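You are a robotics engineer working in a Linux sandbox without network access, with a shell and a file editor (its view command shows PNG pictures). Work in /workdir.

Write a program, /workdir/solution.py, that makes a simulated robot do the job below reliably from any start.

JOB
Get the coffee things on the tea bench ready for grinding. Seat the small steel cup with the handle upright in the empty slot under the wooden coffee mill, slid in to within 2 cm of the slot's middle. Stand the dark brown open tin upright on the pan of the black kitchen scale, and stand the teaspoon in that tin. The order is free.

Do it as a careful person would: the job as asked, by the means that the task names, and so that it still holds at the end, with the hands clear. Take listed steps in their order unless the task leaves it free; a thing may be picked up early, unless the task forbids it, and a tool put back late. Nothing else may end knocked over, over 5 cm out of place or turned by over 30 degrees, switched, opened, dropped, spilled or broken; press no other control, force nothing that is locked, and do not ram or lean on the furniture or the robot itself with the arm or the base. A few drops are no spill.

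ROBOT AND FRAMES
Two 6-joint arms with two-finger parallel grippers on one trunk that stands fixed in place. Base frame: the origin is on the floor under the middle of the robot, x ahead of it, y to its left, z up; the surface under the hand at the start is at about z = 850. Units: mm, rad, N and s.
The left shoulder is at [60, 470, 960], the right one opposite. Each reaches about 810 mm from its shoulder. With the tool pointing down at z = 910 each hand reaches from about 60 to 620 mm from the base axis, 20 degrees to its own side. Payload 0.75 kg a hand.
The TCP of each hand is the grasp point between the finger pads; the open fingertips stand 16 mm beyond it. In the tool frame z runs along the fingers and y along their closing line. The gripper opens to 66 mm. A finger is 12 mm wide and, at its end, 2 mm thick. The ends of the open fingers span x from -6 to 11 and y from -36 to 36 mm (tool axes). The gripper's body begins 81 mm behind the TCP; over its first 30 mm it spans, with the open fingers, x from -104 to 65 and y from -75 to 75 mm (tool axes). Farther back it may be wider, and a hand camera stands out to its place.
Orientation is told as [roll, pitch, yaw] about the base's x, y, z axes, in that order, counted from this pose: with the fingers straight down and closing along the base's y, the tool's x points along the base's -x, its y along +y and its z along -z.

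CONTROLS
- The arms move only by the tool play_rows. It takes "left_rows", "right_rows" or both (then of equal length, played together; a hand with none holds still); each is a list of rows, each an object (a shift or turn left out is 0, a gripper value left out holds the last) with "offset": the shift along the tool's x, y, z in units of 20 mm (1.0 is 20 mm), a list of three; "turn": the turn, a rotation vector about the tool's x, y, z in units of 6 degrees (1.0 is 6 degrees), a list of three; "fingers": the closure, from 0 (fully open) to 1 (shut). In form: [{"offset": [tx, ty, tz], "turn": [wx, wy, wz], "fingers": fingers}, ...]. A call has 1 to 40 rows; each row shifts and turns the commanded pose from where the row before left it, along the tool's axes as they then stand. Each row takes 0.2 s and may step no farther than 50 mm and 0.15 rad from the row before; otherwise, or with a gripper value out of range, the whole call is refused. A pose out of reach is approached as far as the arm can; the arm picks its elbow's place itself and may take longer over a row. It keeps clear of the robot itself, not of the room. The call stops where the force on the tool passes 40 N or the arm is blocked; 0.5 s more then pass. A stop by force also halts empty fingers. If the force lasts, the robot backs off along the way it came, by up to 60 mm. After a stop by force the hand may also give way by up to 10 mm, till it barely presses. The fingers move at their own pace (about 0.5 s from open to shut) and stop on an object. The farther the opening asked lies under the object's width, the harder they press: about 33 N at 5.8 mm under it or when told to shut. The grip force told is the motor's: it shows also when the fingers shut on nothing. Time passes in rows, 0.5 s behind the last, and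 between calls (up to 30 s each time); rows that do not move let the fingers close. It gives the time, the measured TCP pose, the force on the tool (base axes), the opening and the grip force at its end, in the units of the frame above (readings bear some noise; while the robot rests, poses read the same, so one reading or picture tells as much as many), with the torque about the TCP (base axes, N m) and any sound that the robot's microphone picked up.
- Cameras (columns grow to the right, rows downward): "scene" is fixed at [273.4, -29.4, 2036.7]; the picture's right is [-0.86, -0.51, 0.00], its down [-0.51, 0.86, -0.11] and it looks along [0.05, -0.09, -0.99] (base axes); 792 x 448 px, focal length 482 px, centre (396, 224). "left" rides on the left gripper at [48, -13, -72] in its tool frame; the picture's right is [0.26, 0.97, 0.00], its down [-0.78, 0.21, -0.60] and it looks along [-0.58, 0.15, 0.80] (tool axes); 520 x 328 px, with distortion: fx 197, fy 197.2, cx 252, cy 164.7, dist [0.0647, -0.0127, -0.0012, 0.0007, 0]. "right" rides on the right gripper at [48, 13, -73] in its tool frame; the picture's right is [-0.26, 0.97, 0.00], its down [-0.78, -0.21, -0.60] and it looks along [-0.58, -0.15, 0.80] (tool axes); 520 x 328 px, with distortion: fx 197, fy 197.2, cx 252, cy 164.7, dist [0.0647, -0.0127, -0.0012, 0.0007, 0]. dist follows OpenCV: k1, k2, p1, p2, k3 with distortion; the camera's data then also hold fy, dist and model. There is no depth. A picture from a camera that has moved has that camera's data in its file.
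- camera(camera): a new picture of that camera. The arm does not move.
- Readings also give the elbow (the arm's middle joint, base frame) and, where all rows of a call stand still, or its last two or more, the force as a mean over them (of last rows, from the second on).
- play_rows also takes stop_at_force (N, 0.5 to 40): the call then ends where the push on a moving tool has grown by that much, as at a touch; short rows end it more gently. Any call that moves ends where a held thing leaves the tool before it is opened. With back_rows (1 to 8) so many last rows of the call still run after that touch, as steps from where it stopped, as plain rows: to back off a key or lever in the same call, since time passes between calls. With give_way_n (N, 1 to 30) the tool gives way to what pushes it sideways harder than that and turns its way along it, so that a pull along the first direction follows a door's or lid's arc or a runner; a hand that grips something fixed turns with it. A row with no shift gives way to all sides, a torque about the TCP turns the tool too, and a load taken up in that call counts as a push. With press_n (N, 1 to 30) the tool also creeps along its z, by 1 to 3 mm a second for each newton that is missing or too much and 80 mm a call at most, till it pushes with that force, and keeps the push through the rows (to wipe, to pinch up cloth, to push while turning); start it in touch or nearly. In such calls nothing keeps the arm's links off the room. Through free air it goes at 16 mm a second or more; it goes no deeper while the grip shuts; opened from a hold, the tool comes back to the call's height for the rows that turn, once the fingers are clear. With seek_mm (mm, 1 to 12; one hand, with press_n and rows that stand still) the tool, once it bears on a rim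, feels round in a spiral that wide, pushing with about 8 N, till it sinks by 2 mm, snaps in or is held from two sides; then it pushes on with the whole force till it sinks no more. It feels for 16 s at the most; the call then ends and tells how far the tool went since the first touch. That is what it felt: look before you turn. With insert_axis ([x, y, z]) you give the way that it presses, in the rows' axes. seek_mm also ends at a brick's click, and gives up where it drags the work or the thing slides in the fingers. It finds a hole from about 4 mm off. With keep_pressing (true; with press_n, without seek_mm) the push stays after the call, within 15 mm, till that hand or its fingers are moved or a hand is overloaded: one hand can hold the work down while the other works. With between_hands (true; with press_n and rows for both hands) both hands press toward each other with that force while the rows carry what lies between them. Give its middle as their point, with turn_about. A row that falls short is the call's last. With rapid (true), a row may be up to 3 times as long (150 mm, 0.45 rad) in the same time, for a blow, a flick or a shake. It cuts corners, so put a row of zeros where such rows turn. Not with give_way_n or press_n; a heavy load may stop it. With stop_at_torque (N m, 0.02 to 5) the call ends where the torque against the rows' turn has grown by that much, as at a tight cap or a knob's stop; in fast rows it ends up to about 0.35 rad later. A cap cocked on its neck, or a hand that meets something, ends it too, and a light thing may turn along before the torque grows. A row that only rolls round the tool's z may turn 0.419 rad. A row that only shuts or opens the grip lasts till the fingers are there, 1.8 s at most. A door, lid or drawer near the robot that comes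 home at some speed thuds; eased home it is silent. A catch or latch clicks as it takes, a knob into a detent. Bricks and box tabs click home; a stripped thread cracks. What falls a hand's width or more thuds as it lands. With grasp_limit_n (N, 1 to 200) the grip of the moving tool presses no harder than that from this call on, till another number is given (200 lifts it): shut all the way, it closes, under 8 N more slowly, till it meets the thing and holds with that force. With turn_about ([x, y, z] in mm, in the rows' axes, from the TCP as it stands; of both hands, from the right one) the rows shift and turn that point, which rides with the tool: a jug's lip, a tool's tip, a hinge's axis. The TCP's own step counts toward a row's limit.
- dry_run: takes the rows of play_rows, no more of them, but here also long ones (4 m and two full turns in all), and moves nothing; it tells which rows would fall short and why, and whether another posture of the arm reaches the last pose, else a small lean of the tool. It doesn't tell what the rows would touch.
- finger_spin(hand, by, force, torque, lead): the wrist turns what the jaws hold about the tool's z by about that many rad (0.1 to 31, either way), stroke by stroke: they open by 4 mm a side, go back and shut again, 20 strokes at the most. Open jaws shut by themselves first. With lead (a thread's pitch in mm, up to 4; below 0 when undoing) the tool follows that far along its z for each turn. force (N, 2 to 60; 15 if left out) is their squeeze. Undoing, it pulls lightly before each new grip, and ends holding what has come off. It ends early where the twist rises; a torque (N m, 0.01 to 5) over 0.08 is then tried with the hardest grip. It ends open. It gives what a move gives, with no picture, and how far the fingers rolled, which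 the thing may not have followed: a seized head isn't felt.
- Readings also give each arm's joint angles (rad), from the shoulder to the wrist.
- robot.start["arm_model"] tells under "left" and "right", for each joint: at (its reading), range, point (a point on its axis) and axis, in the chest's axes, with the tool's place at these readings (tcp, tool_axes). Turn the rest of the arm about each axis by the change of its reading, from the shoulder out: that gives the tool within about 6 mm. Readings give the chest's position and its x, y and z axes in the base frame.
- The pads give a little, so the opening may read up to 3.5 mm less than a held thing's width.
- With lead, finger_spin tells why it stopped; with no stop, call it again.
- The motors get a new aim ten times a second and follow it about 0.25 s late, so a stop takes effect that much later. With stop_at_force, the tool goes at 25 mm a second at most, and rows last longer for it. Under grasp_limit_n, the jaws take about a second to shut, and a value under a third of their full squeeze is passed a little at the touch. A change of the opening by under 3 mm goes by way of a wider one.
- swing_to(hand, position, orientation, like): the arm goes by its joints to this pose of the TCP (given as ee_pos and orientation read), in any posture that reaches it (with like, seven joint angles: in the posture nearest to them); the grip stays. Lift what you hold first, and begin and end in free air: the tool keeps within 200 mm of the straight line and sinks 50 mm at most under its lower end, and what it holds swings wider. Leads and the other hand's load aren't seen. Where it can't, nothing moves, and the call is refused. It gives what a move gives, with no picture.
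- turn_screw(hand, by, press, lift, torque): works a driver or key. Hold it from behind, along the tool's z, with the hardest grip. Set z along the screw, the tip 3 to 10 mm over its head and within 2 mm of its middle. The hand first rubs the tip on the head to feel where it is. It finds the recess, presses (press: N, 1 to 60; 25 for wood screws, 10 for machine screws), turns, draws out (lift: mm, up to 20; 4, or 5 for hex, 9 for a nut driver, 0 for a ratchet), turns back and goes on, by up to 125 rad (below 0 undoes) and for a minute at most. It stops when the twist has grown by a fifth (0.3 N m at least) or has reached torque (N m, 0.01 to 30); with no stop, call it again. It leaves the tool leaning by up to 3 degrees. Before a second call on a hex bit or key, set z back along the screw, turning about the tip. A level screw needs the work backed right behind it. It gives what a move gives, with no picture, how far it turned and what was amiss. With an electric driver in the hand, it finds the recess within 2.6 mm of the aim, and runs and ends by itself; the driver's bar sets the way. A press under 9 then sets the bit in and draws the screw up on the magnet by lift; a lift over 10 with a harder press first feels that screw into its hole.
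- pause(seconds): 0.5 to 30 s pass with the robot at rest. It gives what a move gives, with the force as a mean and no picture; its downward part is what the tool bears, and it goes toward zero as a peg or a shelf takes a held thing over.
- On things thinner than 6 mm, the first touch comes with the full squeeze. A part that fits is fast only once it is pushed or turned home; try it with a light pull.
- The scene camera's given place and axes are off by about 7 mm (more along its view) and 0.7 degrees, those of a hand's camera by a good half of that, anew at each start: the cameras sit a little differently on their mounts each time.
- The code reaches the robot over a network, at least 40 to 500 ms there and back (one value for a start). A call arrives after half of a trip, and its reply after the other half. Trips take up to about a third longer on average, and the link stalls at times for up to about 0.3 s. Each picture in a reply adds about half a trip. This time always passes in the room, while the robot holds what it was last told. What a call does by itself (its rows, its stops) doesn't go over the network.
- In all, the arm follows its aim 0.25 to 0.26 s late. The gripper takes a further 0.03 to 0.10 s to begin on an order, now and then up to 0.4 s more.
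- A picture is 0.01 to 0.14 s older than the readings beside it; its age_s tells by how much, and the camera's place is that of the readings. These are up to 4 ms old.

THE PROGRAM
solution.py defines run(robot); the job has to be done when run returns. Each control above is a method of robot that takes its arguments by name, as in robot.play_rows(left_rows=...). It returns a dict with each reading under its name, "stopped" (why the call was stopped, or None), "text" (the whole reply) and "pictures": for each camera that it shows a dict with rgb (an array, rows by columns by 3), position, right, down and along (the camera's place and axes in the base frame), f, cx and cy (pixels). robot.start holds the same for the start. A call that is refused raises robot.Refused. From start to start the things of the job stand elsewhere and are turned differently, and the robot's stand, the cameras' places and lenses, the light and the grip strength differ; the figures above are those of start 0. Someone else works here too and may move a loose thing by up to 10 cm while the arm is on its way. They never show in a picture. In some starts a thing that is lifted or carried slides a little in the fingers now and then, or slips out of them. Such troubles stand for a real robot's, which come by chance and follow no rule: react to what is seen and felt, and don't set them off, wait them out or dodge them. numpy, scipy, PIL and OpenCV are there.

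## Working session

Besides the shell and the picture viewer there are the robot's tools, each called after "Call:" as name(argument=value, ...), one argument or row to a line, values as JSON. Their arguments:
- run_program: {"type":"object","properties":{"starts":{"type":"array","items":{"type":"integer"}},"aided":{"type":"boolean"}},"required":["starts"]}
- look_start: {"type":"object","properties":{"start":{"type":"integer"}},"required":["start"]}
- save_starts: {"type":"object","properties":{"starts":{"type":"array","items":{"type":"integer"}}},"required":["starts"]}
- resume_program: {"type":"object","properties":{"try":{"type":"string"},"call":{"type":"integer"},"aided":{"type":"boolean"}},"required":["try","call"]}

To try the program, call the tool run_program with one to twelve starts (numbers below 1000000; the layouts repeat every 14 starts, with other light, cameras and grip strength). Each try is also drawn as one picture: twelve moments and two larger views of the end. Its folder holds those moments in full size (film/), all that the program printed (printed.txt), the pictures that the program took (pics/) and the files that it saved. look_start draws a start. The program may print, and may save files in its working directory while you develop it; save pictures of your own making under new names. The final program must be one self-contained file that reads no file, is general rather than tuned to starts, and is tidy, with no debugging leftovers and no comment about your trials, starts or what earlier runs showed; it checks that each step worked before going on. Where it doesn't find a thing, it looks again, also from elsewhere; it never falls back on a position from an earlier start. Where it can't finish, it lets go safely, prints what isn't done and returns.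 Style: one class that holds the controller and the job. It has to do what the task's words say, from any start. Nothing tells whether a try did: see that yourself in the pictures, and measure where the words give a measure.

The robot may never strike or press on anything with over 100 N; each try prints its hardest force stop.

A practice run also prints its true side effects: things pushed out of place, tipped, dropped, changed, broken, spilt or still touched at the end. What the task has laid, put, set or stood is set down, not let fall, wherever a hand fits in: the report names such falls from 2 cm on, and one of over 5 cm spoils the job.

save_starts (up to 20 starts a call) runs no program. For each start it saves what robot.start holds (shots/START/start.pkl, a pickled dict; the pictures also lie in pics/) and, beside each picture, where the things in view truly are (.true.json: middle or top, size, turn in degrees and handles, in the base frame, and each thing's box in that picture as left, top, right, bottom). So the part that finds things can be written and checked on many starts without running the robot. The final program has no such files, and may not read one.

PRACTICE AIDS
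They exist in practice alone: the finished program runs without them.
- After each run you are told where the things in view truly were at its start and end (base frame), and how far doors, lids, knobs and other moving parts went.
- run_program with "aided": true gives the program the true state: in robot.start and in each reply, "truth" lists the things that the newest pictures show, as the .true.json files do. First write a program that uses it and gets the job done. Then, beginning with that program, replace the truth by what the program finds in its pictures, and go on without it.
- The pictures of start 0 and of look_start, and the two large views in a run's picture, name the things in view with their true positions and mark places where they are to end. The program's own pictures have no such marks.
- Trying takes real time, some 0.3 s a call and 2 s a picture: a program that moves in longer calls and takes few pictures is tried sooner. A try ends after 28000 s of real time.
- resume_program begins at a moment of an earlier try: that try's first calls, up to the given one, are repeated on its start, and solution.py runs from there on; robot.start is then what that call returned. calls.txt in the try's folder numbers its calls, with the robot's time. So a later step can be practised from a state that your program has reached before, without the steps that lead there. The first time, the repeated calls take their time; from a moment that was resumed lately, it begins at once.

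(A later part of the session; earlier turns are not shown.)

Call:
run_program(
  starts=[600,601,602,603,604,605,606,607,608,609,610,611],
)

```text
start 600: the program ran to its end; ended at 301 s after 190 calls; force stops 0; side effects: none; picture: runs/051_start600/film.png
truly, at the start (base frame, mm): grounds cup middle [448.0, -125.0, 878.0], turned -90.0 degrees; ground coffee tin middle [467.0, -269.0, 892.0], turned 177.0 degrees; kitchen scale pan top [683.0, -370.0, 868.0], turned -90.0 degrees; teaspoon middle [355.0, -284.0, 852.0], turned 130.0 degrees; coffee mill crank middle [460.0, -42.0, 1036.0], turned to -0.0 degrees (shut 0.0, open 360.0); guest cup middle [625.0, 420.0, 882.0], turned -90.0 degrees; kitchen scale tare button middle [579.0, -425.0, 869.0], slid to -0.0 (shut 0.0, open 2.0); guest cup middle [625.0, 560.0, 882.0], turned -90.0 degrees
truly, at the end (base frame, mm): grounds cup middle [448.0, 22.0, 890.0], turned -90.0 degrees; coffee mill cup bay top [455.0, 20.0, 862.0], turned -90.0 degrees; ground coffee tin middle [679.0, -369.0, 910.0], turned 164.0 degrees; kitchen scale pan top [683.0, -370.0, 868.0], turned -90.0 degrees; teaspoon middle [696.0, -367.0, 928.0], turned -168.0 degrees; coffee mill crank middle [460.0, -42.0, 1036.0], turned to 0.0 degrees (shut 0.0, open 360.0); coffee mill middle [460.0, 20.0, 927.0], turned -90.0 degrees; bamboo whisk middle [610.0, 5.0, 903.0], turned -90.0 degrees; guest cup middle [625.0, 420.0, 882.0], turned -90.0 degrees; guest cup middle [625.0, 560.0, 882.0], turned -90.0 degrees
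truly, parts that move: coffee mill crank turns from 0 (shut) to 360 (open) degrees: -0 at the start, -0 to -0 on the way, 0 at the end; kitchen scale tare button slides from 0 (shut) to 2 (open) mm: -0 at the start, -0 to -0 on the way, -0 at the end; green tea button slides from 0 (shut) to 3 (open) mm: -0 at the start, -0 to -0 on the way, -0 at the end; kettle switch turns from 0 (shut) to 14 (open) degrees: 0 at the start, 0 to 0 on the way, 0 at the end; kettle lid turns from 0 (shut) to 82 (open) degrees: -0 at the start, -0 to -0 on the way, -0 at the end
The coffee things are ready.

start 601: the program ran to its end; ended at 342 s after 221 calls; force stops 0; side effects: none; picture: runs/051_start601/film.png
truly, at the start (base frame, mm): grounds cup middle [378.0, -89.0, 878.0], turned -90.0 degrees; ground coffee tin middle [491.0, -242.0, 892.0], turned -160.0 degrees; kitchen scale pan top [683.0, -320.0, 868.0], turned -90.0 degrees; teaspoon middle [475.0, -414.0, 852.0], turned -18.0 degrees; coffee mill crank middle [460.0, 8.0, 1036.0], turned to -0.0 degrees (shut 0.0, open 360.0); kitchen scale tare button middle [579.0, -375.0, 869.0], slid to -0.0 (shut 0.0, open 2.0); guest cup middle [625.0, 470.0, 882.0], turned -90.0 degrees
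truly, at the end (base frame, mm): grounds cup middle [449.0, 72.0, 890.0], turned -90.0 degrees; coffee mill cup bay top [455.0, 70.0, 862.0], turned -90.0 degrees; ground coffee tin middle [689.0, -316.0, 910.0], turned -179.0 degrees; teaspoon middle [704.0, -314.0, 926.0], turned -164.0 degrees; coffee mill crank middle [460.0, 8.0, 1036.0], turned to 0.0 degrees (shut 0.0, open 360.0); coffee mill middle [460.0, 70.0, 927.0], turned -90.0 degrees; guest cup middle [625.0, 470.0, 882.0], turned -90.0 degrees; bamboo whisk middle [610.0, 55.0, 903.0], turned -90.0 degrees
truly, parts that move: coffee mill crank turns from 0 (shut) to 360 (open) degrees: -0 at the start, -0 to -0 on the way, 0 at the end; kitchen scale tare button slides from 0 (shut) to 2 (open) mm: -0 at the start, -0 to -0 on the way, -0 at the end; green tea button slides from 0 (shut) to 3 (open) mm: -0 at the start, -0 to -0 on the way, -0 at the end; kettle switch turns from 0 (shut) to 14 (open) degrees: 0 at the start, 0 to 0 on the way, 0 at the end; kettle lid turns from 0 (shut) to 82 (open) degrees: -0 at the start, -0 to -0 on the way, -0 at the end; tea chest top drawer slides from 0 (shut) to 416 (open) mm: 0 at the start, 0 to 0 on the way, 0 at the end
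With the cup, the cup is not where it was.
The coffee things are ready.

start 602: the program ran to its end; ended at 275 s after 189 calls; force stops 0; side effects: none; picture: runs/051_start602/film.png
truly, at the start (base frame, mm): grounds cup middle [406.0, -58.0, 878.0], turned -90.0 degrees; ground coffee tin middle [369.0, -245.0, 892.0], turned 55.0 degrees; kitchen scale pan top [633.0, -320.0, 868.0], turned -90.0 degrees; teaspoon middle [388.0, -334.0, 852.0], turned -16.0 degrees; guest cup middle [575.0, 470.0, 882.0], turned -90.0 degrees; tea cup middle [560.0, 310.0, 889.0], turned -90.0 degrees; guest cup middle [575.0, 610.0, 882.0], turned -90.0 degrees; kitchen scale tare button middle [529.0, -375.0, 869.0], slid to -0.0 (shut 0.0, open 2.0); serving tray middle [635.0, 540.0, 859.0], turned -90.0 degrees; wooden saucer middle [685.0, 470.0, 863.0], turned -90.0 degrees; tea cup middle [660.0, 310.0, 889.0], turned -90.0 degrees; wooden saucer middle [685.0, 610.0, 863.0], turned -90.0 degrees; kitchen scale middle [615.0, -320.0, 859.0], turned -90.0 degrees; coffee mill crank middle [410.0, 8.0, 1036.0], turned to -0.0 degrees (shut 0.0, open 360.0); matcha bowl middle [580.0, 170.0, 885.0], turned -90.0 degrees
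truly, at the end (base frame, mm): grounds cup middle [400.0, 72.0, 890.0], turned -91.0 degrees; coffee mill cup bay top [405.0, 70.0, 862.0], turned -90.0 degrees; ground coffee tin middle [636.0, -322.0, 910.0], turned 30.0 degrees; teaspoon middle [654.0, -319.0, 928.0], turned -166.0 degrees; coffee mill crank middle [410.0, 8.0, 1036.0], turned to 0.0 degrees (shut 0.0, open 360.0); guest cup middle [575.0, 470.0, 882.0], turned -90.0 degrees; coffee mill middle [410.0, 70.0, 927.0], turned -90.0 degrees; tea cup middle [560.0, 310.0, 889.0], turned -90.0 degrees; guest cup middle [575.0, 610.0, 882.0], turned -90.0 degrees; serving tray middle [635.0, 540.0, 859.0], turned -90.0 degrees; wooden saucer middle [685.0, 470.0, 863.0], turned -90.0 degrees; tea cup middle [660.0, 310.0, 889.0], turned -90.0 degrees; bamboo whisk middle [560.0, 55.0, 903.0], turned -90.0 degrees; wooden saucer middle [685.0, 610.0, 863.0], turned -90.0 degrees; matcha bowl middle [580.0, 170.0, 885.0], turned -90.0 degrees
truly, parts that move: kitchen scale tare button slides from 0 (shut) to 2 (open) mm: -0 at the start, -0 to -0 on the way, -0 at the end; coffee mill crank turns from 0 (shut) to 360 (open) degrees: -0 at the start, -0 to -0 on the way, 0 at the end; tea chest top drawer slides from 0 (shut) to 416 (open) mm: 0 at the start, 0 to 0 on the way, 0 at the end; kettle switch turns from 0 (shut) to 14 (open) degrees: 0 at the start, 0 to 0 on the way, 0 at the end; kettle lid turns from 0 (shut) to 82 (open) degrees: -0 at the start, -0 to -0 on the way, -0 at the end
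The coffee things are ready.

start 603: the program ran to its end; ended at 244 s after 181 calls; force stops 0; side effects: none; picture: runs/051_start603/film.png
truly, at the start (base frame, mm): grounds cup middle [419.0, -81.0, 878.0], turned -90.0 degrees; ground coffee tin middle [376.0, -248.0, 892.0], turned 108.0 degrees; kitchen scale pan top [683.0, -320.0, 868.0], turned -90.0 degrees; teaspoon middle [352.0, -389.0, 852.0], turned -18.0 degrees; coffee mill crank middle [460.0, 8.0, 1036.0], turned to -0.0 degrees (shut 0.0, open 360.0); guest cup middle [625.0, 470.0, 882.0], turned -90.0 degrees; guest cup middle [625.0, 610.0, 882.0], turned -90.0 degrees; kitchen scale tare button middle [579.0, -375.0, 869.0], slid to -0.0 (shut 0.0, open 2.0); serving tray middle [685.0, 540.0, 859.0], turned -90.0 degrees; wooden saucer middle [735.0, 470.0, 863.0], turned -90.0 degrees; coffee mill middle [460.0, 70.0, 927.0], turned -90.0 degrees; kitchen scale middle [665.0, -320.0, 859.0], turned -90.0 degrees; wooden saucer middle [735.0, 610.0, 863.0], turned -90.0 degrees; matcha bowl middle [630.0, 170.0, 885.0], turned -90.0 degrees
truly, at the end (base frame, mm): grounds cup middle [447.0, 73.0, 890.0], turned -90.0 degrees; coffee mill cup bay top [455.0, 70.0, 862.0], turned -90.0 degrees; ground coffee tin middle [682.0, -324.0, 910.0], turned 85.0 degrees; kitchen scale pan top [683.0, -320.0, 868.0], turned -90.0 degrees; teaspoon middle [698.0, -322.0, 927.0], turned -168.0 degrees; coffee mill crank middle [460.0, 8.0, 1036.0], turned to -0.0 degrees (shut 0.0, open 360.0); guest cup middle [625.0, 470.0, 882.0], turned -90.0 degrees; coffee mill middle [460.0, 70.0, 927.0], turned -90.0 degrees; guest cup middle [625.0, 610.0, 882.0],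 turned -90.0 degrees; serving tray middle [685.0, 540.0, 859.0], turned -90.0 degrees; wooden saucer middle [735.0, 470.0, 863.0], turned -90.0 degrees; wooden saucer middle [735.0, 610.0, 863.0], turned -90.0 degrees; matcha bowl middle [630.0, 170.0, 885.0], turned -90.0 degrees
truly, parts that move: coffee mill crank turns from 0 (shut) to 360 (open) degrees: -0 at the start, -0 to -0 on the way, -0 at the end; kitchen scale tare button slides from 0 (shut) to 2 (open) mm: -0 at the start, -0 to -0 on the way, -0 at the end; kettle switch turns from 0 (shut) to 14 (open) degrees: 0 at the start, 0 to 0 on the way, 0 at the end; kettle lid turns from 0 (shut) to 82 (open) degrees: -0 at the start, -0 to -0 on the way, -0 at the end
The coffee things are ready.

start 604: the program ran to its end; ended at 360 s after 215 calls; force stops 0; side effects: none; picture: runs/051_start604/film.png
truly, at the start (base frame, mm): grounds cup middle [440.0, -207.0, 878.0], turned -90.0 degrees; ground coffee tin middle [435.0, -358.0, 892.0], turned 15.0 degrees; kitchen scale pan top [633.0, -320.0, 868.0], turned -90.0 degrees; teaspoon middle [336.0, -384.0, 852.0], turned 81.0 degrees; guest cup middle [575.0, 470.0, 882.0], turned -90.0 degrees; kitchen scale tare button middle [529.0, -375.0, 869.0], slid to -0.0 (shut 0.0, open 2.0); tea cup middle [560.0, 310.0, 889.0], turned -90.0 degrees; guest cup middle [575.0, 610.0, 882.0], turned -90.0 degrees; serving tray middle [635.0, 540.0, 859.0], turned -90.0 degrees; wooden saucer middle [685.0, 470.0, 863.0], turned -90.0 degrees; kitchen scale middle [615.0, -320.0, 859.0], turned -90.0 degrees; tea cup middle [660.0, 310.0, 889.0], turned -90.0 degrees; wooden saucer middle [685.0, 610.0, 863.0], turned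 -90.0 degrees; matcha bowl middle [580.0, 170.0, 885.0], turned -90.0 degrees
truly, at the end (base frame, mm): grounds cup middle [400.0, 73.0, 890.0], turned -90.0 degrees; coffee mill cup bay top [405.0, 70.0, 862.0], turned -90.0 degrees; ground coffee tin middle [628.0, -324.0, 910.0], turned 14.0 degrees; teaspoon middle [644.0, -319.0, 927.0], turned -166.0 degrees; coffee mill crank middle [410.0, 8.0, 1036.0], turned to 0.0 degrees (shut 0.0, open 360.0); guest cup middle [575.0, 470.0, 882.0], turned -90.0 degrees; coffee mill middle [410.0, 70.0, 927.0], turned -90.0 degrees; tea cup middle [560.0, 310.0, 889.0], turned -90.0 degrees; guest cup middle [575.0, 610.0, 882.0], turned -90.0 degrees; serving tray middle [635.0, 540.0, 859.0], turned -90.0 degrees; wooden saucer middle [685.0, 470.0, 863.0], turned -90.0 degrees; tea cup middle [660.0, 310.0, 889.0], turned -90.0 degrees; wooden saucer middle [685.0, 610.0, 863.0], turned -90.0 degrees; bamboo whisk middle [560.0, 55.0, 903.0], turned -90.0 degrees; matcha bowl middle [580.0, 170.0, 885.0], turned -90.0 degrees
truly, parts that move: kitchen scale tare button slides from 0 (shut) to 2 (open) mm: -0 at the start, -0 to -0 on the way, -0 at the end; coffee mill crank turns from 0 (shut) to 360 (open) degrees: -0 at the start, -0 to -0 on the way, 0 at the end; kettle switch turns from 0 (shut) to 14 (open) degrees: 0 at the start, 0 to 0 on the way, 0 at the end; kettle lid turns from 0 (shut) to 82 (open) degrees: -0 at the start, -0 to -0 on the way, -0 at the end; tea chest top drawer slides from 0 (shut) to 416 (open) mm: 0 at the start, 0 to 0 on the way, 0 at the end
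With the cup, the cup is not where it was.
The coffee things are ready.

start 605: the program ran to its end; ended at 303 s after 221 calls; force stops 0; side effects: none; picture: runs/051_start605/film.png
truly, at the start (base frame, mm): grounds cup middle [342.0, -59.0, 878.0], turned -90.0 degrees; ground coffee tin middle [374.0, -281.0, 892.0], turned -177.0 degrees; kitchen scale pan top [633.0, -320.0, 868.0], turned -90.0 degrees; teaspoon middle [368.0, -399.0, 852.0], turned -15.0 degrees; guest cup middle [575.0, 470.0, 882.0], turned -90.0 degrees; tea cup middle [560.0, 310.0, 889.0], turned -90.0 degrees; guest cup middle [575.0, 610.0, 882.0], turned -90.0 degrees; kitchen scale tare button middle [529.0, -375.0, 869.0], slid to -0.0 (shut 0.0, open 2.0); coffee mill crank middle [410.0, 8.0, 1036.0], turned to -0.0 degrees (shut 0.0, open 360.0); serving tray middle [635.0, 540.0, 859.0], turned -90.0 degrees; wooden saucer middle [685.0, 470.0, 863.0], turned -90.0 degrees; tea cup middle [660.0, 310.0, 889.0], turned -90.0 degrees; kitchen scale middle [615.0, -320.0, 859.0], turned -90.0 degrees; wooden saucer middle [685.0, 610.0, 863.0], turned -90.0 degrees; matcha bowl middle [580.0, 170.0, 885.0], turned -90.0 degrees; table cloth middle [595.0, -103.0, 851.0], its own corners [[511.0, -19.0, 851.0], [515.0, -184.0, 852.0], [671.0, -185.0, 851.0], [667.0, -19.0, 853.0]], 100% lying open
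truly, at the end (base frame, mm): grounds cup middle [400.0, 72.0, 890.0], turned -89.0 degrees; coffee mill cup bay top [405.0, 70.0, 862.0], turned -90.0 degrees; ground coffee tin middle [640.0, -322.0, 910.0], turned 159.0 degrees; teaspoon middle [653.0, -321.0, 925.0], turned -161.0 degrees; coffee mill crank middle [410.0, 8.0, 1036.0], turned to 0.0 degrees (shut 0.0, open 360.0); guest cup middle [575.0, 470.0, 882.0], turned -90.0 degrees; coffee mill middle [410.0, 70.0, 927.0], turned -90.0 degrees; tea cup middle [560.0, 310.0, 889.0], turned -90.0 degrees; guest cup middle [575.0, 610.0, 882.0], turned -90.0 degrees; serving tray middle [635.0, 540.0, 859.0], turned -90.0 degrees; wooden saucer middle [685.0, 470.0, 863.0], turned -90.0 degrees; tea cup middle [660.0, 310.0, 889.0], turned -90.0 degrees; bamboo whisk middle [560.0, 55.0, 903.0], turned -90.0 degrees; wooden saucer middle [685.0, 610.0, 863.0], turned -90.0 degrees; matcha bowl middle [580.0, 170.0, 885.0], turned -90.0 degrees
truly, parts that move: kitchen scale tare button slides from 0 (shut) to 2 (open) mm: -0 at the start, -0 to -0 on the way, -0 at the end; coffee mill crank turns from 0 (shut) to 360 (open) degrees: -0 at the start, -0 to -0 on the way, 0 at the end; green tea button slides from 0 (shut) to 3 (open) mm: -0 at the start, -0 to -0 on the way, -0 at the end; kettle switch turns from 0 (shut) to 14 (open) degrees: 0 at the start, 0 to 0 on the way, 0 at the end; kettle lid turns from 0 (shut) to 82 (open) degrees: -0 at the start, -0 to -0 on the way, -0 at the end
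With the spoon, it slipped out of the fingers.
The coffee things are ready.

start 606: the program ran to its end; ended at 249 s after 189 calls; force stops 0; side effects: none; picture: runs/051_start606/film.png
truly, at the start (base frame, mm): grounds cup middle [312.0, -192.0, 878.0], turned -90.0 degrees; ground coffee tin middle [436.0, -221.0, 892.0], turned 63.0 degrees; kitchen scale pan top [633.0, -320.0, 868.0], turned -90.0 degrees; teaspoon middle [384.0, -366.0, 852.0], turned -93.0 degrees; coffee mill crank middle [410.0, 8.0, 1036.0], turned to -0.0 degrees (shut 0.0, open 360.0); kitchen scale tare button middle [529.0, -375.0, 869.0], slid to -0.0 (shut 0.0, open 2.0); guest cup middle [575.0, 470.0, 882.0], turned -90.0 degrees; tea cup middle [560.0, 310.0, 889.0], turned -90.0 degrees; guest cup middle [575.0, 610.0, 882.0], turned -90.0 degrees
truly, at the end (base frame, mm): grounds cup middle [398.0, 71.0, 890.0], turned -89.0 degrees; coffee mill cup bay top [405.0, 70.0, 862.0], turned -90.0 degrees; ground coffee tin middle [628.0, -323.0, 910.0], turned 43.0 degrees; teaspoon middle [647.0, -321.0, 929.0], turned -166.0 degrees; coffee mill crank middle [410.0, 8.0, 1036.0], turned to 0.0 degrees (shut 0.0, open 360.0); coffee mill middle [410.0, 70.0, 927.0], turned -90.0 degrees; guest cup middle [575.0, 470.0, 882.0], turned -90.0 degrees; tea cup middle [560.0, 310.0, 889.0], turned -90.0 degrees; bamboo whisk middle [560.0, 55.0, 903.0], turned -90.0 degrees; guest cup middle [575.0, 610.0, 882.0], turned -90.0 degrees
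truly, parts that move: coffee mill crank turns from 0 (shut) to 360 (open) degrees: -0 at the start, -0 to -0 on the way, 0 at the end; kitchen scale tare button slides from 0 (shut) to 2 (open) mm: -0 at the start, -0 to -0 on the way, -0 at the end; green tea button slides from 0 (shut) to 3 (open) mm: -0 at the start, -0 to -0 on the way, -0 at the end; kettle switch turns from 0 (shut) to 14 (open) degrees: 0 at the start, 0 to 0 on the way, 0 at the end; tea chest top drawer slides from 0 (shut) to 416 (open) mm: 0 at the start, 0 to 0 on the way, 0 at the end; kettle lid turns from 0 (shut) to 82 (open) degrees: -0 at the start, -0 to -0 on the way, -0 at the end; tea chest second drawer slides from 0 (shut) to 416 (open) mm: 0 at the start, 0 to 0 on the way, 0 at the end
The coffee things are ready.

start 607: the program ran to its end; ended at 262 s after 188 calls; force stops 0; side effects: none; picture: runs/051_start607/film.png
truly, at the start (base frame, mm): grounds cup middle [357.0, -87.0, 878.0], turned -90.0 degrees; ground coffee tin middle [469.0, -382.0, 892.0], turned 85.0 degrees; kitchen scale pan top [683.0, -320.0, 868.0], turned -90.0 degrees; teaspoon middle [354.0, -211.0, 852.0], turned 5.0 degrees; coffee mill crank middle [460.0, 8.0, 1036.0], turned to -0.0 degrees (shut 0.0, open 360.0); kitchen scale tare button middle [579.0, -375.0, 869.0], slid to -0.0 (shut 0.0, open 2.0); guest cup middle [625.0, 470.0, 882.0], turned -90.0 degrees; tea cup middle [610.0, 310.0, 889.0], turned -90.0 degrees
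truly, at the end (base frame, mm): grounds cup middle [449.0, 71.0, 890.0], turned -90.0 degrees; coffee mill cup bay top [455.0, 70.0, 862.0], turned -90.0 degrees; ground coffee tin middle [685.0, -324.0, 910.0], turned 86.0 degrees; teaspoon middle [702.0, -324.0, 927.0], turned -168.0 degrees; coffee mill crank middle [460.0, 8.0, 1036.0], turned to -0.0 degrees (shut 0.0, open 360.0); coffee mill middle [460.0, 70.0, 927.0], turned -90.0 degrees; guest cup middle [625.0, 470.0, 882.0], turned -90.0 degrees; tea cup middle [610.0, 310.0, 889.0], turned -90.0 degrees; bamboo whisk middle [610.0, 55.0, 903.0], turned -90.0 degrees
truly, parts that move: coffee mill crank turns from 0 (shut) to 360 (open) degrees: -0 at the start, -0 to -0 on the way, -0 at the end; kitchen scale tare button slides from 0 (shut) to 2 (open) mm: -0 at the start, -0 to -0 on the way, -0 at the end; green tea button slides from 0 (shut) to 3 (open) mm: -0 at the start, -0 to -0 on the way, -0 at the end; kettle switch turns from 0 (shut) to 14 (open) degrees: 0 at the start, 0 to 0 on the way, 0 at the end; kettle lid turns from 0 (shut) to 82 (open) degrees: -0 at the start, -0 to -0 on the way, -0 at the end; tea chest top drawer slides from 0 (shut) to 416 (open) mm: 0 at the start, 0 to 0 on the way, 0 at the end
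The coffee things are ready.

start 608: the program ran to its end; ended at 278 s after 195 calls; force stops 0; side effects: none; picture: runs/051_start608/film.png
truly, at the start (base frame, mm): grounds cup middle [496.0, -142.0, 878.0], turned -90.0 degrees; ground coffee tin middle [486.0, -281.0, 892.0], turned 126.0 degrees; kitchen scale pan top [683.0, -320.0, 868.0], turned -90.0 degrees; teaspoon middle [349.0, -297.0, 852.0], turned 132.0 degrees; coffee mill crank middle [460.0, 8.0, 1036.0], turned to -0.0 degrees (shut 0.0, open 360.0); guest cup middle [625.0, 470.0, 882.0], turned -90.0 degrees; tea cup middle [610.0, 310.0, 889.0], turned -90.0 degrees; guest cup middle [625.0, 610.0, 882.0], turned -90.0 degrees; kitchen scale tare button middle [579.0, -375.0, 869.0], slid to -0.0 (shut 0.0, open 2.0); serving tray middle [685.0, 540.0, 859.0], turned -90.0 degrees; tea cup middle [710.0, 310.0, 889.0], turned -90.0 degrees; wooden saucer middle [735.0, 470.0, 863.0], turned -90.0 degrees; coffee mill middle [460.0, 70.0, 927.0], turned -90.0 degrees; kitchen scale middle [665.0, -320.0, 859.0], turned -90.0 degrees; wooden saucer middle [735.0, 610.0, 863.0], turned -90.0 degrees; matcha bowl middle [630.0, 170.0, 885.0], turned -90.0 degrees
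truly, at the end (base frame, mm): grounds cup middle [449.0, 72.0, 890.0], turned -89.0 degrees; coffee mill cup bay top [455.0, 70.0, 862.0], turned -90.0 degrees; ground coffee tin middle [684.0, -324.0, 910.0], turned 116.0 degrees; teaspoon middle [703.0, -318.0, 930.0], turned -165.0 degrees; coffee mill crank middle [460.0, 8.0, 1036.0], turned to 0.0 degrees (shut 0.0, open 360.0); guest cup middle [625.0, 470.0, 882.0], turned -90.0 degrees; coffee mill middle [460.0, 70.0, 927.0], turned -90.0 degrees; tea cup middle [610.0, 310.0, 889.0], turned -90.0 degrees; guest cup middle [625.0, 610.0, 882.0], turned -90.0 degrees; serving tray middle [685.0, 540.0, 859.0], turned -90.0 degrees; tea cup middle [710.0, 310.0, 889.0], turned -90.0 degrees; wooden saucer middle [735.0, 470.0, 863.0], turned -90.0 degrees; wooden saucer middle [735.0, 610.0, 863.0], turned -90.0 degrees; bamboo whisk middle [610.0, 55.0, 903.0], turned -90.0 degrees; matcha bowl middle [630.0, 170.0, 885.0], turned -90.0 degrees
truly, parts that move: coffee mill crank turns from 0 (shut) to 360 (open) degrees: -0 at the start, -0 to -0 on the way, 0 at the end; kitchen scale tare button slides from 0 (shut) to 2 (open) mm: -0 at the start, -0 to -0 on the way, -0 at the end; green tea button slides from 0 (shut) to 3 (open) mm: -0 at the start, -0 to -0 on the way, -0 at the end; kettle switch turns from 0 (shut) to 14 (open) degrees: 0 at the start, 0 to 0 on the way, 0 at the end; kettle lid turns from 0 (shut) to 82 (open) degrees: -0 at the start, -0 to -0 on the way, -0 at the end; tea chest top drawer slides from 0 (shut) to 416 (open) mm: 0 at the start, 0 to 0 on the way, 0 at the end
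The coffee things are ready.

start 609: the program ran to its end; ended at 337 s after 224 calls; force stops 0; side effects: none; picture: runs/051_start609/film.png
truly, at the start (base frame, mm): grounds cup middle [418.0, -63.0, 878.0], turned -90.0 degrees; ground coffee tin middle [477.0, -268.0, 892.0], turned -103.0 degrees; kitchen scale pan top [683.0, -320.0, 868.0], turned -90.0 degrees; teaspoon middle [376.0, -236.0, 852.0], turned 81.0 degrees; guest cup middle [625.0, 470.0, 882.0], turned -90.0 degrees; kitchen scale tare button middle [579.0, -375.0, 869.0], slid to -0.0 (shut 0.0, open 2.0); tea cup middle [610.0, 310.0, 889.0], turned -90.0 degrees; guest cup middle [625.0, 610.0, 882.0], turned -90.0 degrees; serving tray middle [685.0, 540.0, 859.0], turned -90.0 degrees; coffee mill crank middle [460.0, 8.0, 1036.0], turned to -0.0 degrees (shut 0.0, open 360.0); kitchen scale middle [665.0, -320.0, 859.0], turned -90.0 degrees; tea cup middle [710.0, 310.0, 889.0], turned -90.0 degrees; wooden saucer middle [735.0, 470.0, 863.0], turned -90.0 degrees; wooden saucer middle [735.0, 610.0, 863.0], turned -90.0 degrees; matcha bowl middle [630.0, 170.0, 885.0], turned -90.0 degrees
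truly, at the end (base frame, mm): grounds cup middle [447.0, 72.0, 890.0], turned -90.0 degrees; coffee mill cup bay top [455.0, 70.0, 862.0], turned -90.0 degrees; ground coffee tin middle [689.0, -320.0, 910.0], turned -113.0 degrees; teaspoon middle [707.0, -317.0, 929.0], turned -164.0 degrees; coffee mill crank middle [460.0, 8.0, 1036.0], turned to 0.0 degrees (shut 0.0, open 360.0); guest cup middle [625.0, 470.0, 882.0], turned -90.0 degrees; coffee mill middle [460.0, 70.0, 927.0], turned -90.0 degrees; tea cup middle [610.0, 310.0, 889.0], turned -90.0 degrees; guest cup middle [625.0, 610.0, 882.0], turned -90.0 degrees; serving tray middle [685.0, 540.0, 859.0], turned -90.0 degrees; tea cup middle [710.0, 310.0, 889.0], turned -90.0 degrees; wooden saucer middle [735.0, 470.0, 863.0], turned -90.0 degrees; bamboo whisk middle [610.0, 55.0, 903.0], turned -90.0 degrees; wooden saucer middle [735.0, 610.0, 863.0], turned -90.0 degrees; matcha bowl middle [630.0, 170.0, 885.0], turned -90.0 degrees
truly, parts that move: kitchen scale tare button slides from 0 (shut) to 2 (open) mm: -0 at the start, -0 to -0 on the way, -0 at the end; coffee mill crank turns from 0 (shut) to 360 (open) degrees: -0 at the start, -0 to -0 on the way, 0 at the end; kettle switch turns from 0 (shut) to 14 (open) degrees: 0 at the start, 0 to 0 on the way, 0 at the end; tea chest top drawer slides from 0 (shut) to 416 (open) mm: 0 at the start, 0 to 0 on the way, 0 at the end; kettle lid turns from 0 (shut) to 82 (open) degrees: -0 at the start, -0 to -0 on the way, -0 at the end
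With the cup, the cup is not where it was.
The coffee things are ready.

start 610: the program ran to its end; ended at 296 s after 188 calls; force stops 0; side effects: none; picture: runs/051_start610/film.png
truly, at the start (base frame, mm): grounds cup middle [506.0, -81.0, 878.0], turned -90.0 degrees; ground coffee tin middle [450.0, -232.0, 892.0], turned 105.0 degrees; kitchen scale pan top [683.0, -320.0, 868.0], turned -90.0 degrees; teaspoon middle [417.0, -354.0, 852.0], turned 72.0 degrees; coffee mill crank middle [460.0, 8.0, 1036.0], turned to -0.0 degrees (shut 0.0, open 360.0); kitchen scale tare button middle [579.0, -375.0, 869.0], slid to -0.0 (shut 0.0, open 2.0); guest cup middle [625.0, 470.0, 882.0], turned -90.0 degrees; tea cup middle [610.0, 310.0, 889.0], turned -90.0 degrees; guest cup middle [625.0, 610.0, 882.0], turned -90.0 degrees
truly, at the end (base frame, mm): grounds cup middle [447.0, 72.0, 890.0], turned -90.0 degrees; coffee mill cup bay top [455.0, 70.0, 862.0], turned -90.0 degrees; ground coffee tin middle [688.0, -319.0, 910.0], turned 88.0 degrees; kitchen scale pan top [683.0, -320.0, 868.0], turned -90.0 degrees; teaspoon middle [707.0, -317.0, 929.0], turned -173.0 degrees; coffee mill crank middle [460.0, 8.0, 1036.0], turned to 0.0 degrees (shut 0.0, open 360.0); coffee mill middle [460.0, 70.0, 927.0], turned -90.0 degrees; guest cup middle [625.0, 470.0, 882.0], turned -90.0 degrees; bamboo whisk middle [610.0, 55.0, 903.0], turned -90.0 degrees; tea cup middle [610.0, 310.0, 889.0], turned -90.0 degrees; guest cup middle [625.0, 610.0, 882.0], turned -90.0 degrees
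truly, parts that move: coffee mill crank turns from 0 (shut) to 360 (open) degrees: -0 at the start, -0 to -0 on the way, 0 at the end; kitchen scale tare button slides from 0 (shut) to 2 (open) mm: -0 at the start, -0 to -0 on the way, -0 at the end; kettle switch turns from 0 (shut) to 14 (open) degrees: 0 at the start, 0 to 0 on the way, 0 at the end; kettle lid turns from 0 (shut) to 82 (open) degrees: -0 at the start, -0 to -0 on the way, -0 at the end; tea chest second drawer slides from 0 (shut) to 416 (open) mm: 0 at the start, 0 to 0 on the way, 0 at the end
The coffee things are ready.

start 611: the program ran to its end; ended at 251 s after 177 calls; force stops 0; side effects: none; picture: runs/051_start611/film.png
truly, at the start (base frame, mm): grounds cup middle [321.0, -44.0, 878.0], turned -90.0 degrees; ground coffee tin middle [493.0, -300.0, 892.0], turned 75.0 degrees; kitchen scale pan top [683.0, -320.0, 868.0], turned -90.0 degrees; teaspoon middle [335.0, -369.0, 852.0], turned -9.0 degrees; coffee mill crank middle [460.0, 8.0, 1036.0], turned to -0.0 degrees (shut 0.0, open 360.0); kitchen scale tare button middle [579.0, -375.0, 869.0], slid to -0.0 (shut 0.0, open 2.0); guest cup middle [625.0, 470.0, 882.0], turned -90.0 degrees; tea cup middle [610.0, 310.0, 889.0], turned -90.0 degrees
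truly, at the end (base frame, mm): grounds cup middle [448.0, 73.0, 890.0], turned -91.0 degrees; coffee mill cup bay top [455.0, 70.0, 862.0], turned -90.0 degrees; ground coffee tin middle [680.0, -319.0, 910.0], turned 63.0 degrees; teaspoon middle [698.0, -315.0, 928.0], turned -166.0 degrees; coffee mill crank middle [460.0, 8.0, 1036.0], turned to -0.0 degrees (shut 0.0, open 360.0); coffee mill middle [460.0, 70.0, 927.0], turned -90.0 degrees; guest cup middle [625.0, 470.0, 882.0], turned -90.0 degrees; tea cup middle [610.0, 310.0, 889.0], turned -90.0 degrees
truly, parts that move: coffee mill crank turns from 0 (shut) to 360 (open) degrees: -0 at the start, -0 to -0 on the way, -0 at the end; kitchen scale tare button slides from 0 (shut) to 2 (open) mm: -0 at the start, -0 to -0 on the way, -0 at the end; kettle switch turns from 0 (shut) to 14 (open) degrees: 0 at the start, 0 to 0 on the way, 0 at the end; tea chest top drawer slides from 0 (shut) to 416 (open) mm: 0 at the start, 0 to 0 on the way, 0 at the end; kettle lid turns from 0 (shut) to 82 (open) degrees: -0 at the start, -0 to -0 on the way, -0 at the end; tea chest second drawer slides from 0 (shut) to 416 (open) mm: 0 at the start, 0 to 0 on the way, 0 at the end
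The coffee things are ready.
```

Call:
run_program(
  starts=[612,613],
)

```text
start 612: the program ran to its end; ended at 270 s after 182 calls; force stops 0; side effects: none; picture: runs/052_start612/film.png
truly, at the start (base frame, mm): grounds cup middle [319.0, -65.0, 878.0], turned -90.0 degrees; ground coffee tin middle [431.0, -283.0, 892.0], turned 74.0 degrees; kitchen scale pan top [633.0, -320.0, 868.0], turned -90.0 degrees; teaspoon middle [397.0, -197.0, 852.0], turned -173.0 degrees; coffee mill crank middle [410.0, 8.0, 1036.0], turned to -0.0 degrees (shut 0.0, open 360.0); kitchen scale tare button middle [529.0, -375.0, 869.0], slid to -0.0 (shut 0.0, open 2.0); guest cup middle [575.0, 470.0, 882.0], turned -90.0 degrees; tea cup middle [560.0, 310.0, 889.0], turned -90.0 degrees; guest cup middle [575.0, 610.0, 882.0], turned -90.0 degrees; kitchen scale middle [615.0, -320.0, 859.0], turned -90.0 degrees
truly, at the end (base frame, mm): grounds cup middle [399.0, 73.0, 890.0], turned -90.0 degrees; coffee mill cup bay top [405.0, 70.0, 862.0], turned -90.0 degrees; ground coffee tin middle [623.0, -316.0, 910.0], turned 68.0 degrees; teaspoon middle [641.0, -311.0, 928.0], turned -164.0 degrees; coffee mill crank middle [410.0, 8.0, 1036.0], turned to -0.0 degrees (shut 0.0, open 360.0); coffee mill middle [410.0, 70.0, 927.0], turned -90.0 degrees; guest cup middle [575.0, 470.0, 882.0], turned -90.0 degrees; tea cup middle [560.0, 310.0, 889.0], turned -90.0 degrees; bamboo whisk middle [560.0, 55.0, 903.0], turned -90.0 degrees; guest cup middle [575.0, 610.0, 882.0], turned -90.0 degrees
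truly, parts that move: coffee mill crank turns from 0 (shut) to 360 (open) degrees: -0 at the start, -0 to -0 on the way, -0 at the end; kitchen scale tare button slides from 0 (shut) to 2 (open) mm: -0 at the start, -0 to -0 on the way, -0 at the end; kettle switch turns from 0 (shut) to 14 (open) degrees: 0 at the start, 0 to 0 on the way, 0 at the end; tea chest top drawer slides from 0 (shut) to 416 (open) mm: 0 at the start, 0 to 0 on the way, 0 at the end; kettle lid turns from 0 (shut) to 82 (open) degrees: -0 at the start, -0 to -0 on the way, -0 at the end; tea chest second drawer slides from 0 (shut) to 416 (open) mm: 0 at the start, 0 to 0 on the way, 0 at the end
The coffee things are ready.

start 613: the program ran to its end; ended at 271 s after 195 calls; force stops 0; side effects: none; picture: runs/052_start613/film.png
truly, at the start (base frame, mm): grounds cup middle [508.0, -86.0, 878.0], turned -90.0 degrees; ground coffee tin middle [520.0, -185.0, 892.0], turned 5.0 degrees; kitchen scale pan top [683.0, -320.0, 868.0], turned -90.0 degrees; teaspoon middle [330.0, -251.0, 852.0], turned -168.0 degrees; guest cup middle [625.0, 470.0, 882.0], turned -90.0 degrees; coffee mill crank middle [460.0, 8.0, 1036.0], turned to -0.0 degrees (shut 0.0, open 360.0); tea cup middle [610.0, 310.0, 889.0], turned -90.0 degrees; guest cup middle [625.0, 610.0, 882.0], turned -90.0 degrees; kitchen scale tare button middle [579.0, -375.0, 869.0], slid to -0.0 (shut 0.0, open 2.0); serving tray middle [685.0, 540.0, 859.0], turned -90.0 degrees; tea cup middle [710.0, 310.0, 889.0], turned -90.0 degrees; wooden saucer middle [735.0, 470.0, 863.0], turned -90.0 degrees; kitchen scale middle [665.0, -320.0, 859.0], turned -90.0 degrees; wooden saucer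 middle [735.0, 610.0, 863.0], turned -90.0 degrees; matcha bowl middle [630.0, 170.0, 885.0], turned -90.0 degrees
truly, at the end (base frame, mm): grounds cup middle [448.0, 68.0, 890.0], turned -90.0 degrees; coffee mill cup bay top [455.0, 70.0, 862.0], turned -90.0 degrees; ground coffee tin middle [688.0, -321.0, 910.0], turned -17.0 degrees; teaspoon middle [713.0, -315.0, 933.0], turned -165.0 degrees; coffee mill crank middle [460.0, 8.0, 1036.0], turned to 0.0 degrees (shut 0.0, open 360.0); guest cup middle [625.0, 470.0, 882.0], turned -90.0 degrees; coffee mill middle [460.0, 70.0, 927.0], turned -90.0 degrees; tea cup middle [610.0, 310.0, 889.0], turned -90.0 degrees; guest cup middle [625.0, 610.0, 882.0], turned -90.0 degrees; serving tray middle [685.0, 540.0, 859.0], turned -90.0 degrees; tea cup middle [710.0, 310.0, 889.0], turned -90.0 degrees; wooden saucer middle [735.0, 470.0, 863.0], turned -90.0 degrees; bamboo whisk middle [610.0, 55.0, 903.0], turned -90.0 degrees; wooden saucer middle [735.0, 610.0, 863.0], turned -90.0 degrees; matcha bowl middle [630.0, 170.0, 885.0], turned -90.0 degrees
truly, parts that move: coffee mill crank turns from 0 (shut) to 360 (open) degrees: -0 at the start, -0 to -0 on the way, 0 at the end; kitchen scale tare button slides from 0 (shut) to 2 (open) mm: -0 at the start, -0 to -0 on the way, -0 at the end; green tea button slides from 0 (shut) to 3 (open) mm: -0 at the start, -0 to -0 on the way, -0 at the end; kettle switch turns from 0 (shut) to 14 (open) degrees: 0 at the start, 0 to 0 on the way, 0 at the end; kettle lid turns from 0 (shut) to 82 (open) degrees: -0 at the start, -0 to -0 on the way, -0 at the end; tea chest top drawer slides from 0 (shut) to 416 (open) mm: 0 at the start, 0 to 0 on the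 way, 0 at the end
The coffee things are ready.
```

```bash
cd /workdir; python3 - <<'E'
import cv2,numpy as np,glob
ims=[]
for d in sorted(glob.glob('runs/05[12]_start6*')):
    p=sorted(glob.glob(d+'/pics/*_right.png'))
    row=np.hstack([cv2.imread(p[-2])[:170,150:370],cv2.imread(p[-1])[40:210,200:350]])
    row=np.uint8(255*(row/255)**0.75);cv2.putText(row,d[-3:],(2,165),0,0.5,(0,255,255));ims.append(row)
while len(ims)%4: ims.append(np.zeros_like(ims[0]))
cv2.imwrite('/tmp/a.png',np.vstack([np.hstack(ims[i:i+4]) for i in range(0,len(ims),4)]))
E
cmp solution.py dev/old/solution_051.py && echo same; grep -n -i -E "open\(|imwrite|pickle|truth|trial|debug" solution.py
```

```text
same
```

View /tmp/a.png

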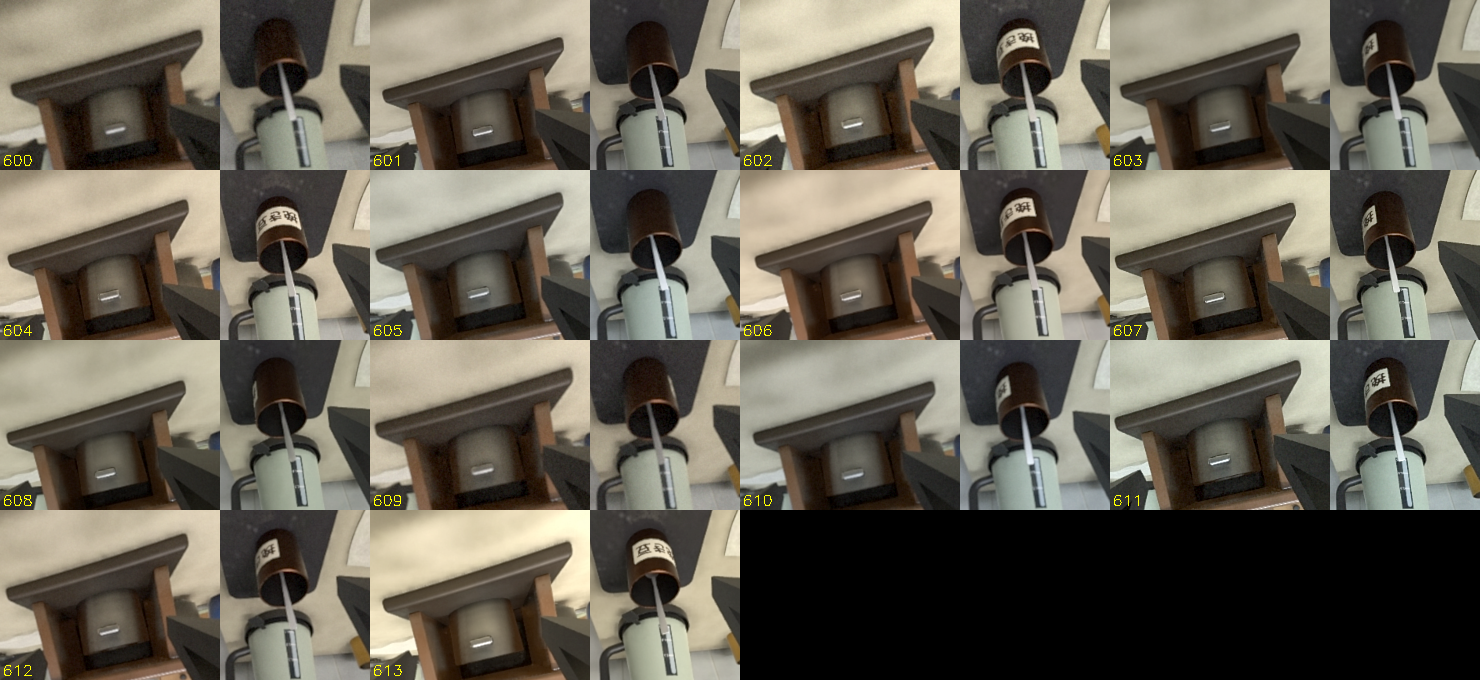

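```bash
cd /workdir && cmp solution.py dev/old/solution_051.py && echo same && python3 -m py_compile solution.py && echo compiles && wc -l solution.py && grep -n -E "open\(|truth|pickle|imread|imwrite|np\.load|\.save\(" solution.py; grep -n "^class \|^def " solution.py | head -40
```

```text
same
compiles
1260 solution.py
49:def unit(v):
53:def rotation(vector):
57:def rotation_vector(matrix):
61:def frame(position, axes=np.eye(3)):
67:def nudged(pose, shift, turn=(0.0, 0.0, 0.0)):
72:def difference(start, end):
76:def carried(pose, points):
80:def level(heading):
84:def heading_of(vector):
88:def tilt_of(pose):
92:def standing(position, heading):
96:def hand_pose(position, heading, lean, point=(0.0, 0.0, 0.0)):
102:def edges(points, along, toward, kind):
108:def segment(start, end, toward, kind, count):
114:def ring(radius, height, kind, count):
119:def facing(rows, eye):
123:def flanks(foot_radius, top_radius, height, eye, kind, count):
133:def slab_outline(low, high, rounding, eye, kind, counts, trim=0.0):
152:def outline(name, eye, opening, held):
192:def block(low, high):
197:def drum(foot_radius, top_radius, foot, top):
201:def blocked(solid, eye, points):
208:def sampled(image, pixels):
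213:def ramp(values, zero, one):
291:class CoffeeJob:
1259:def run(robot):
```

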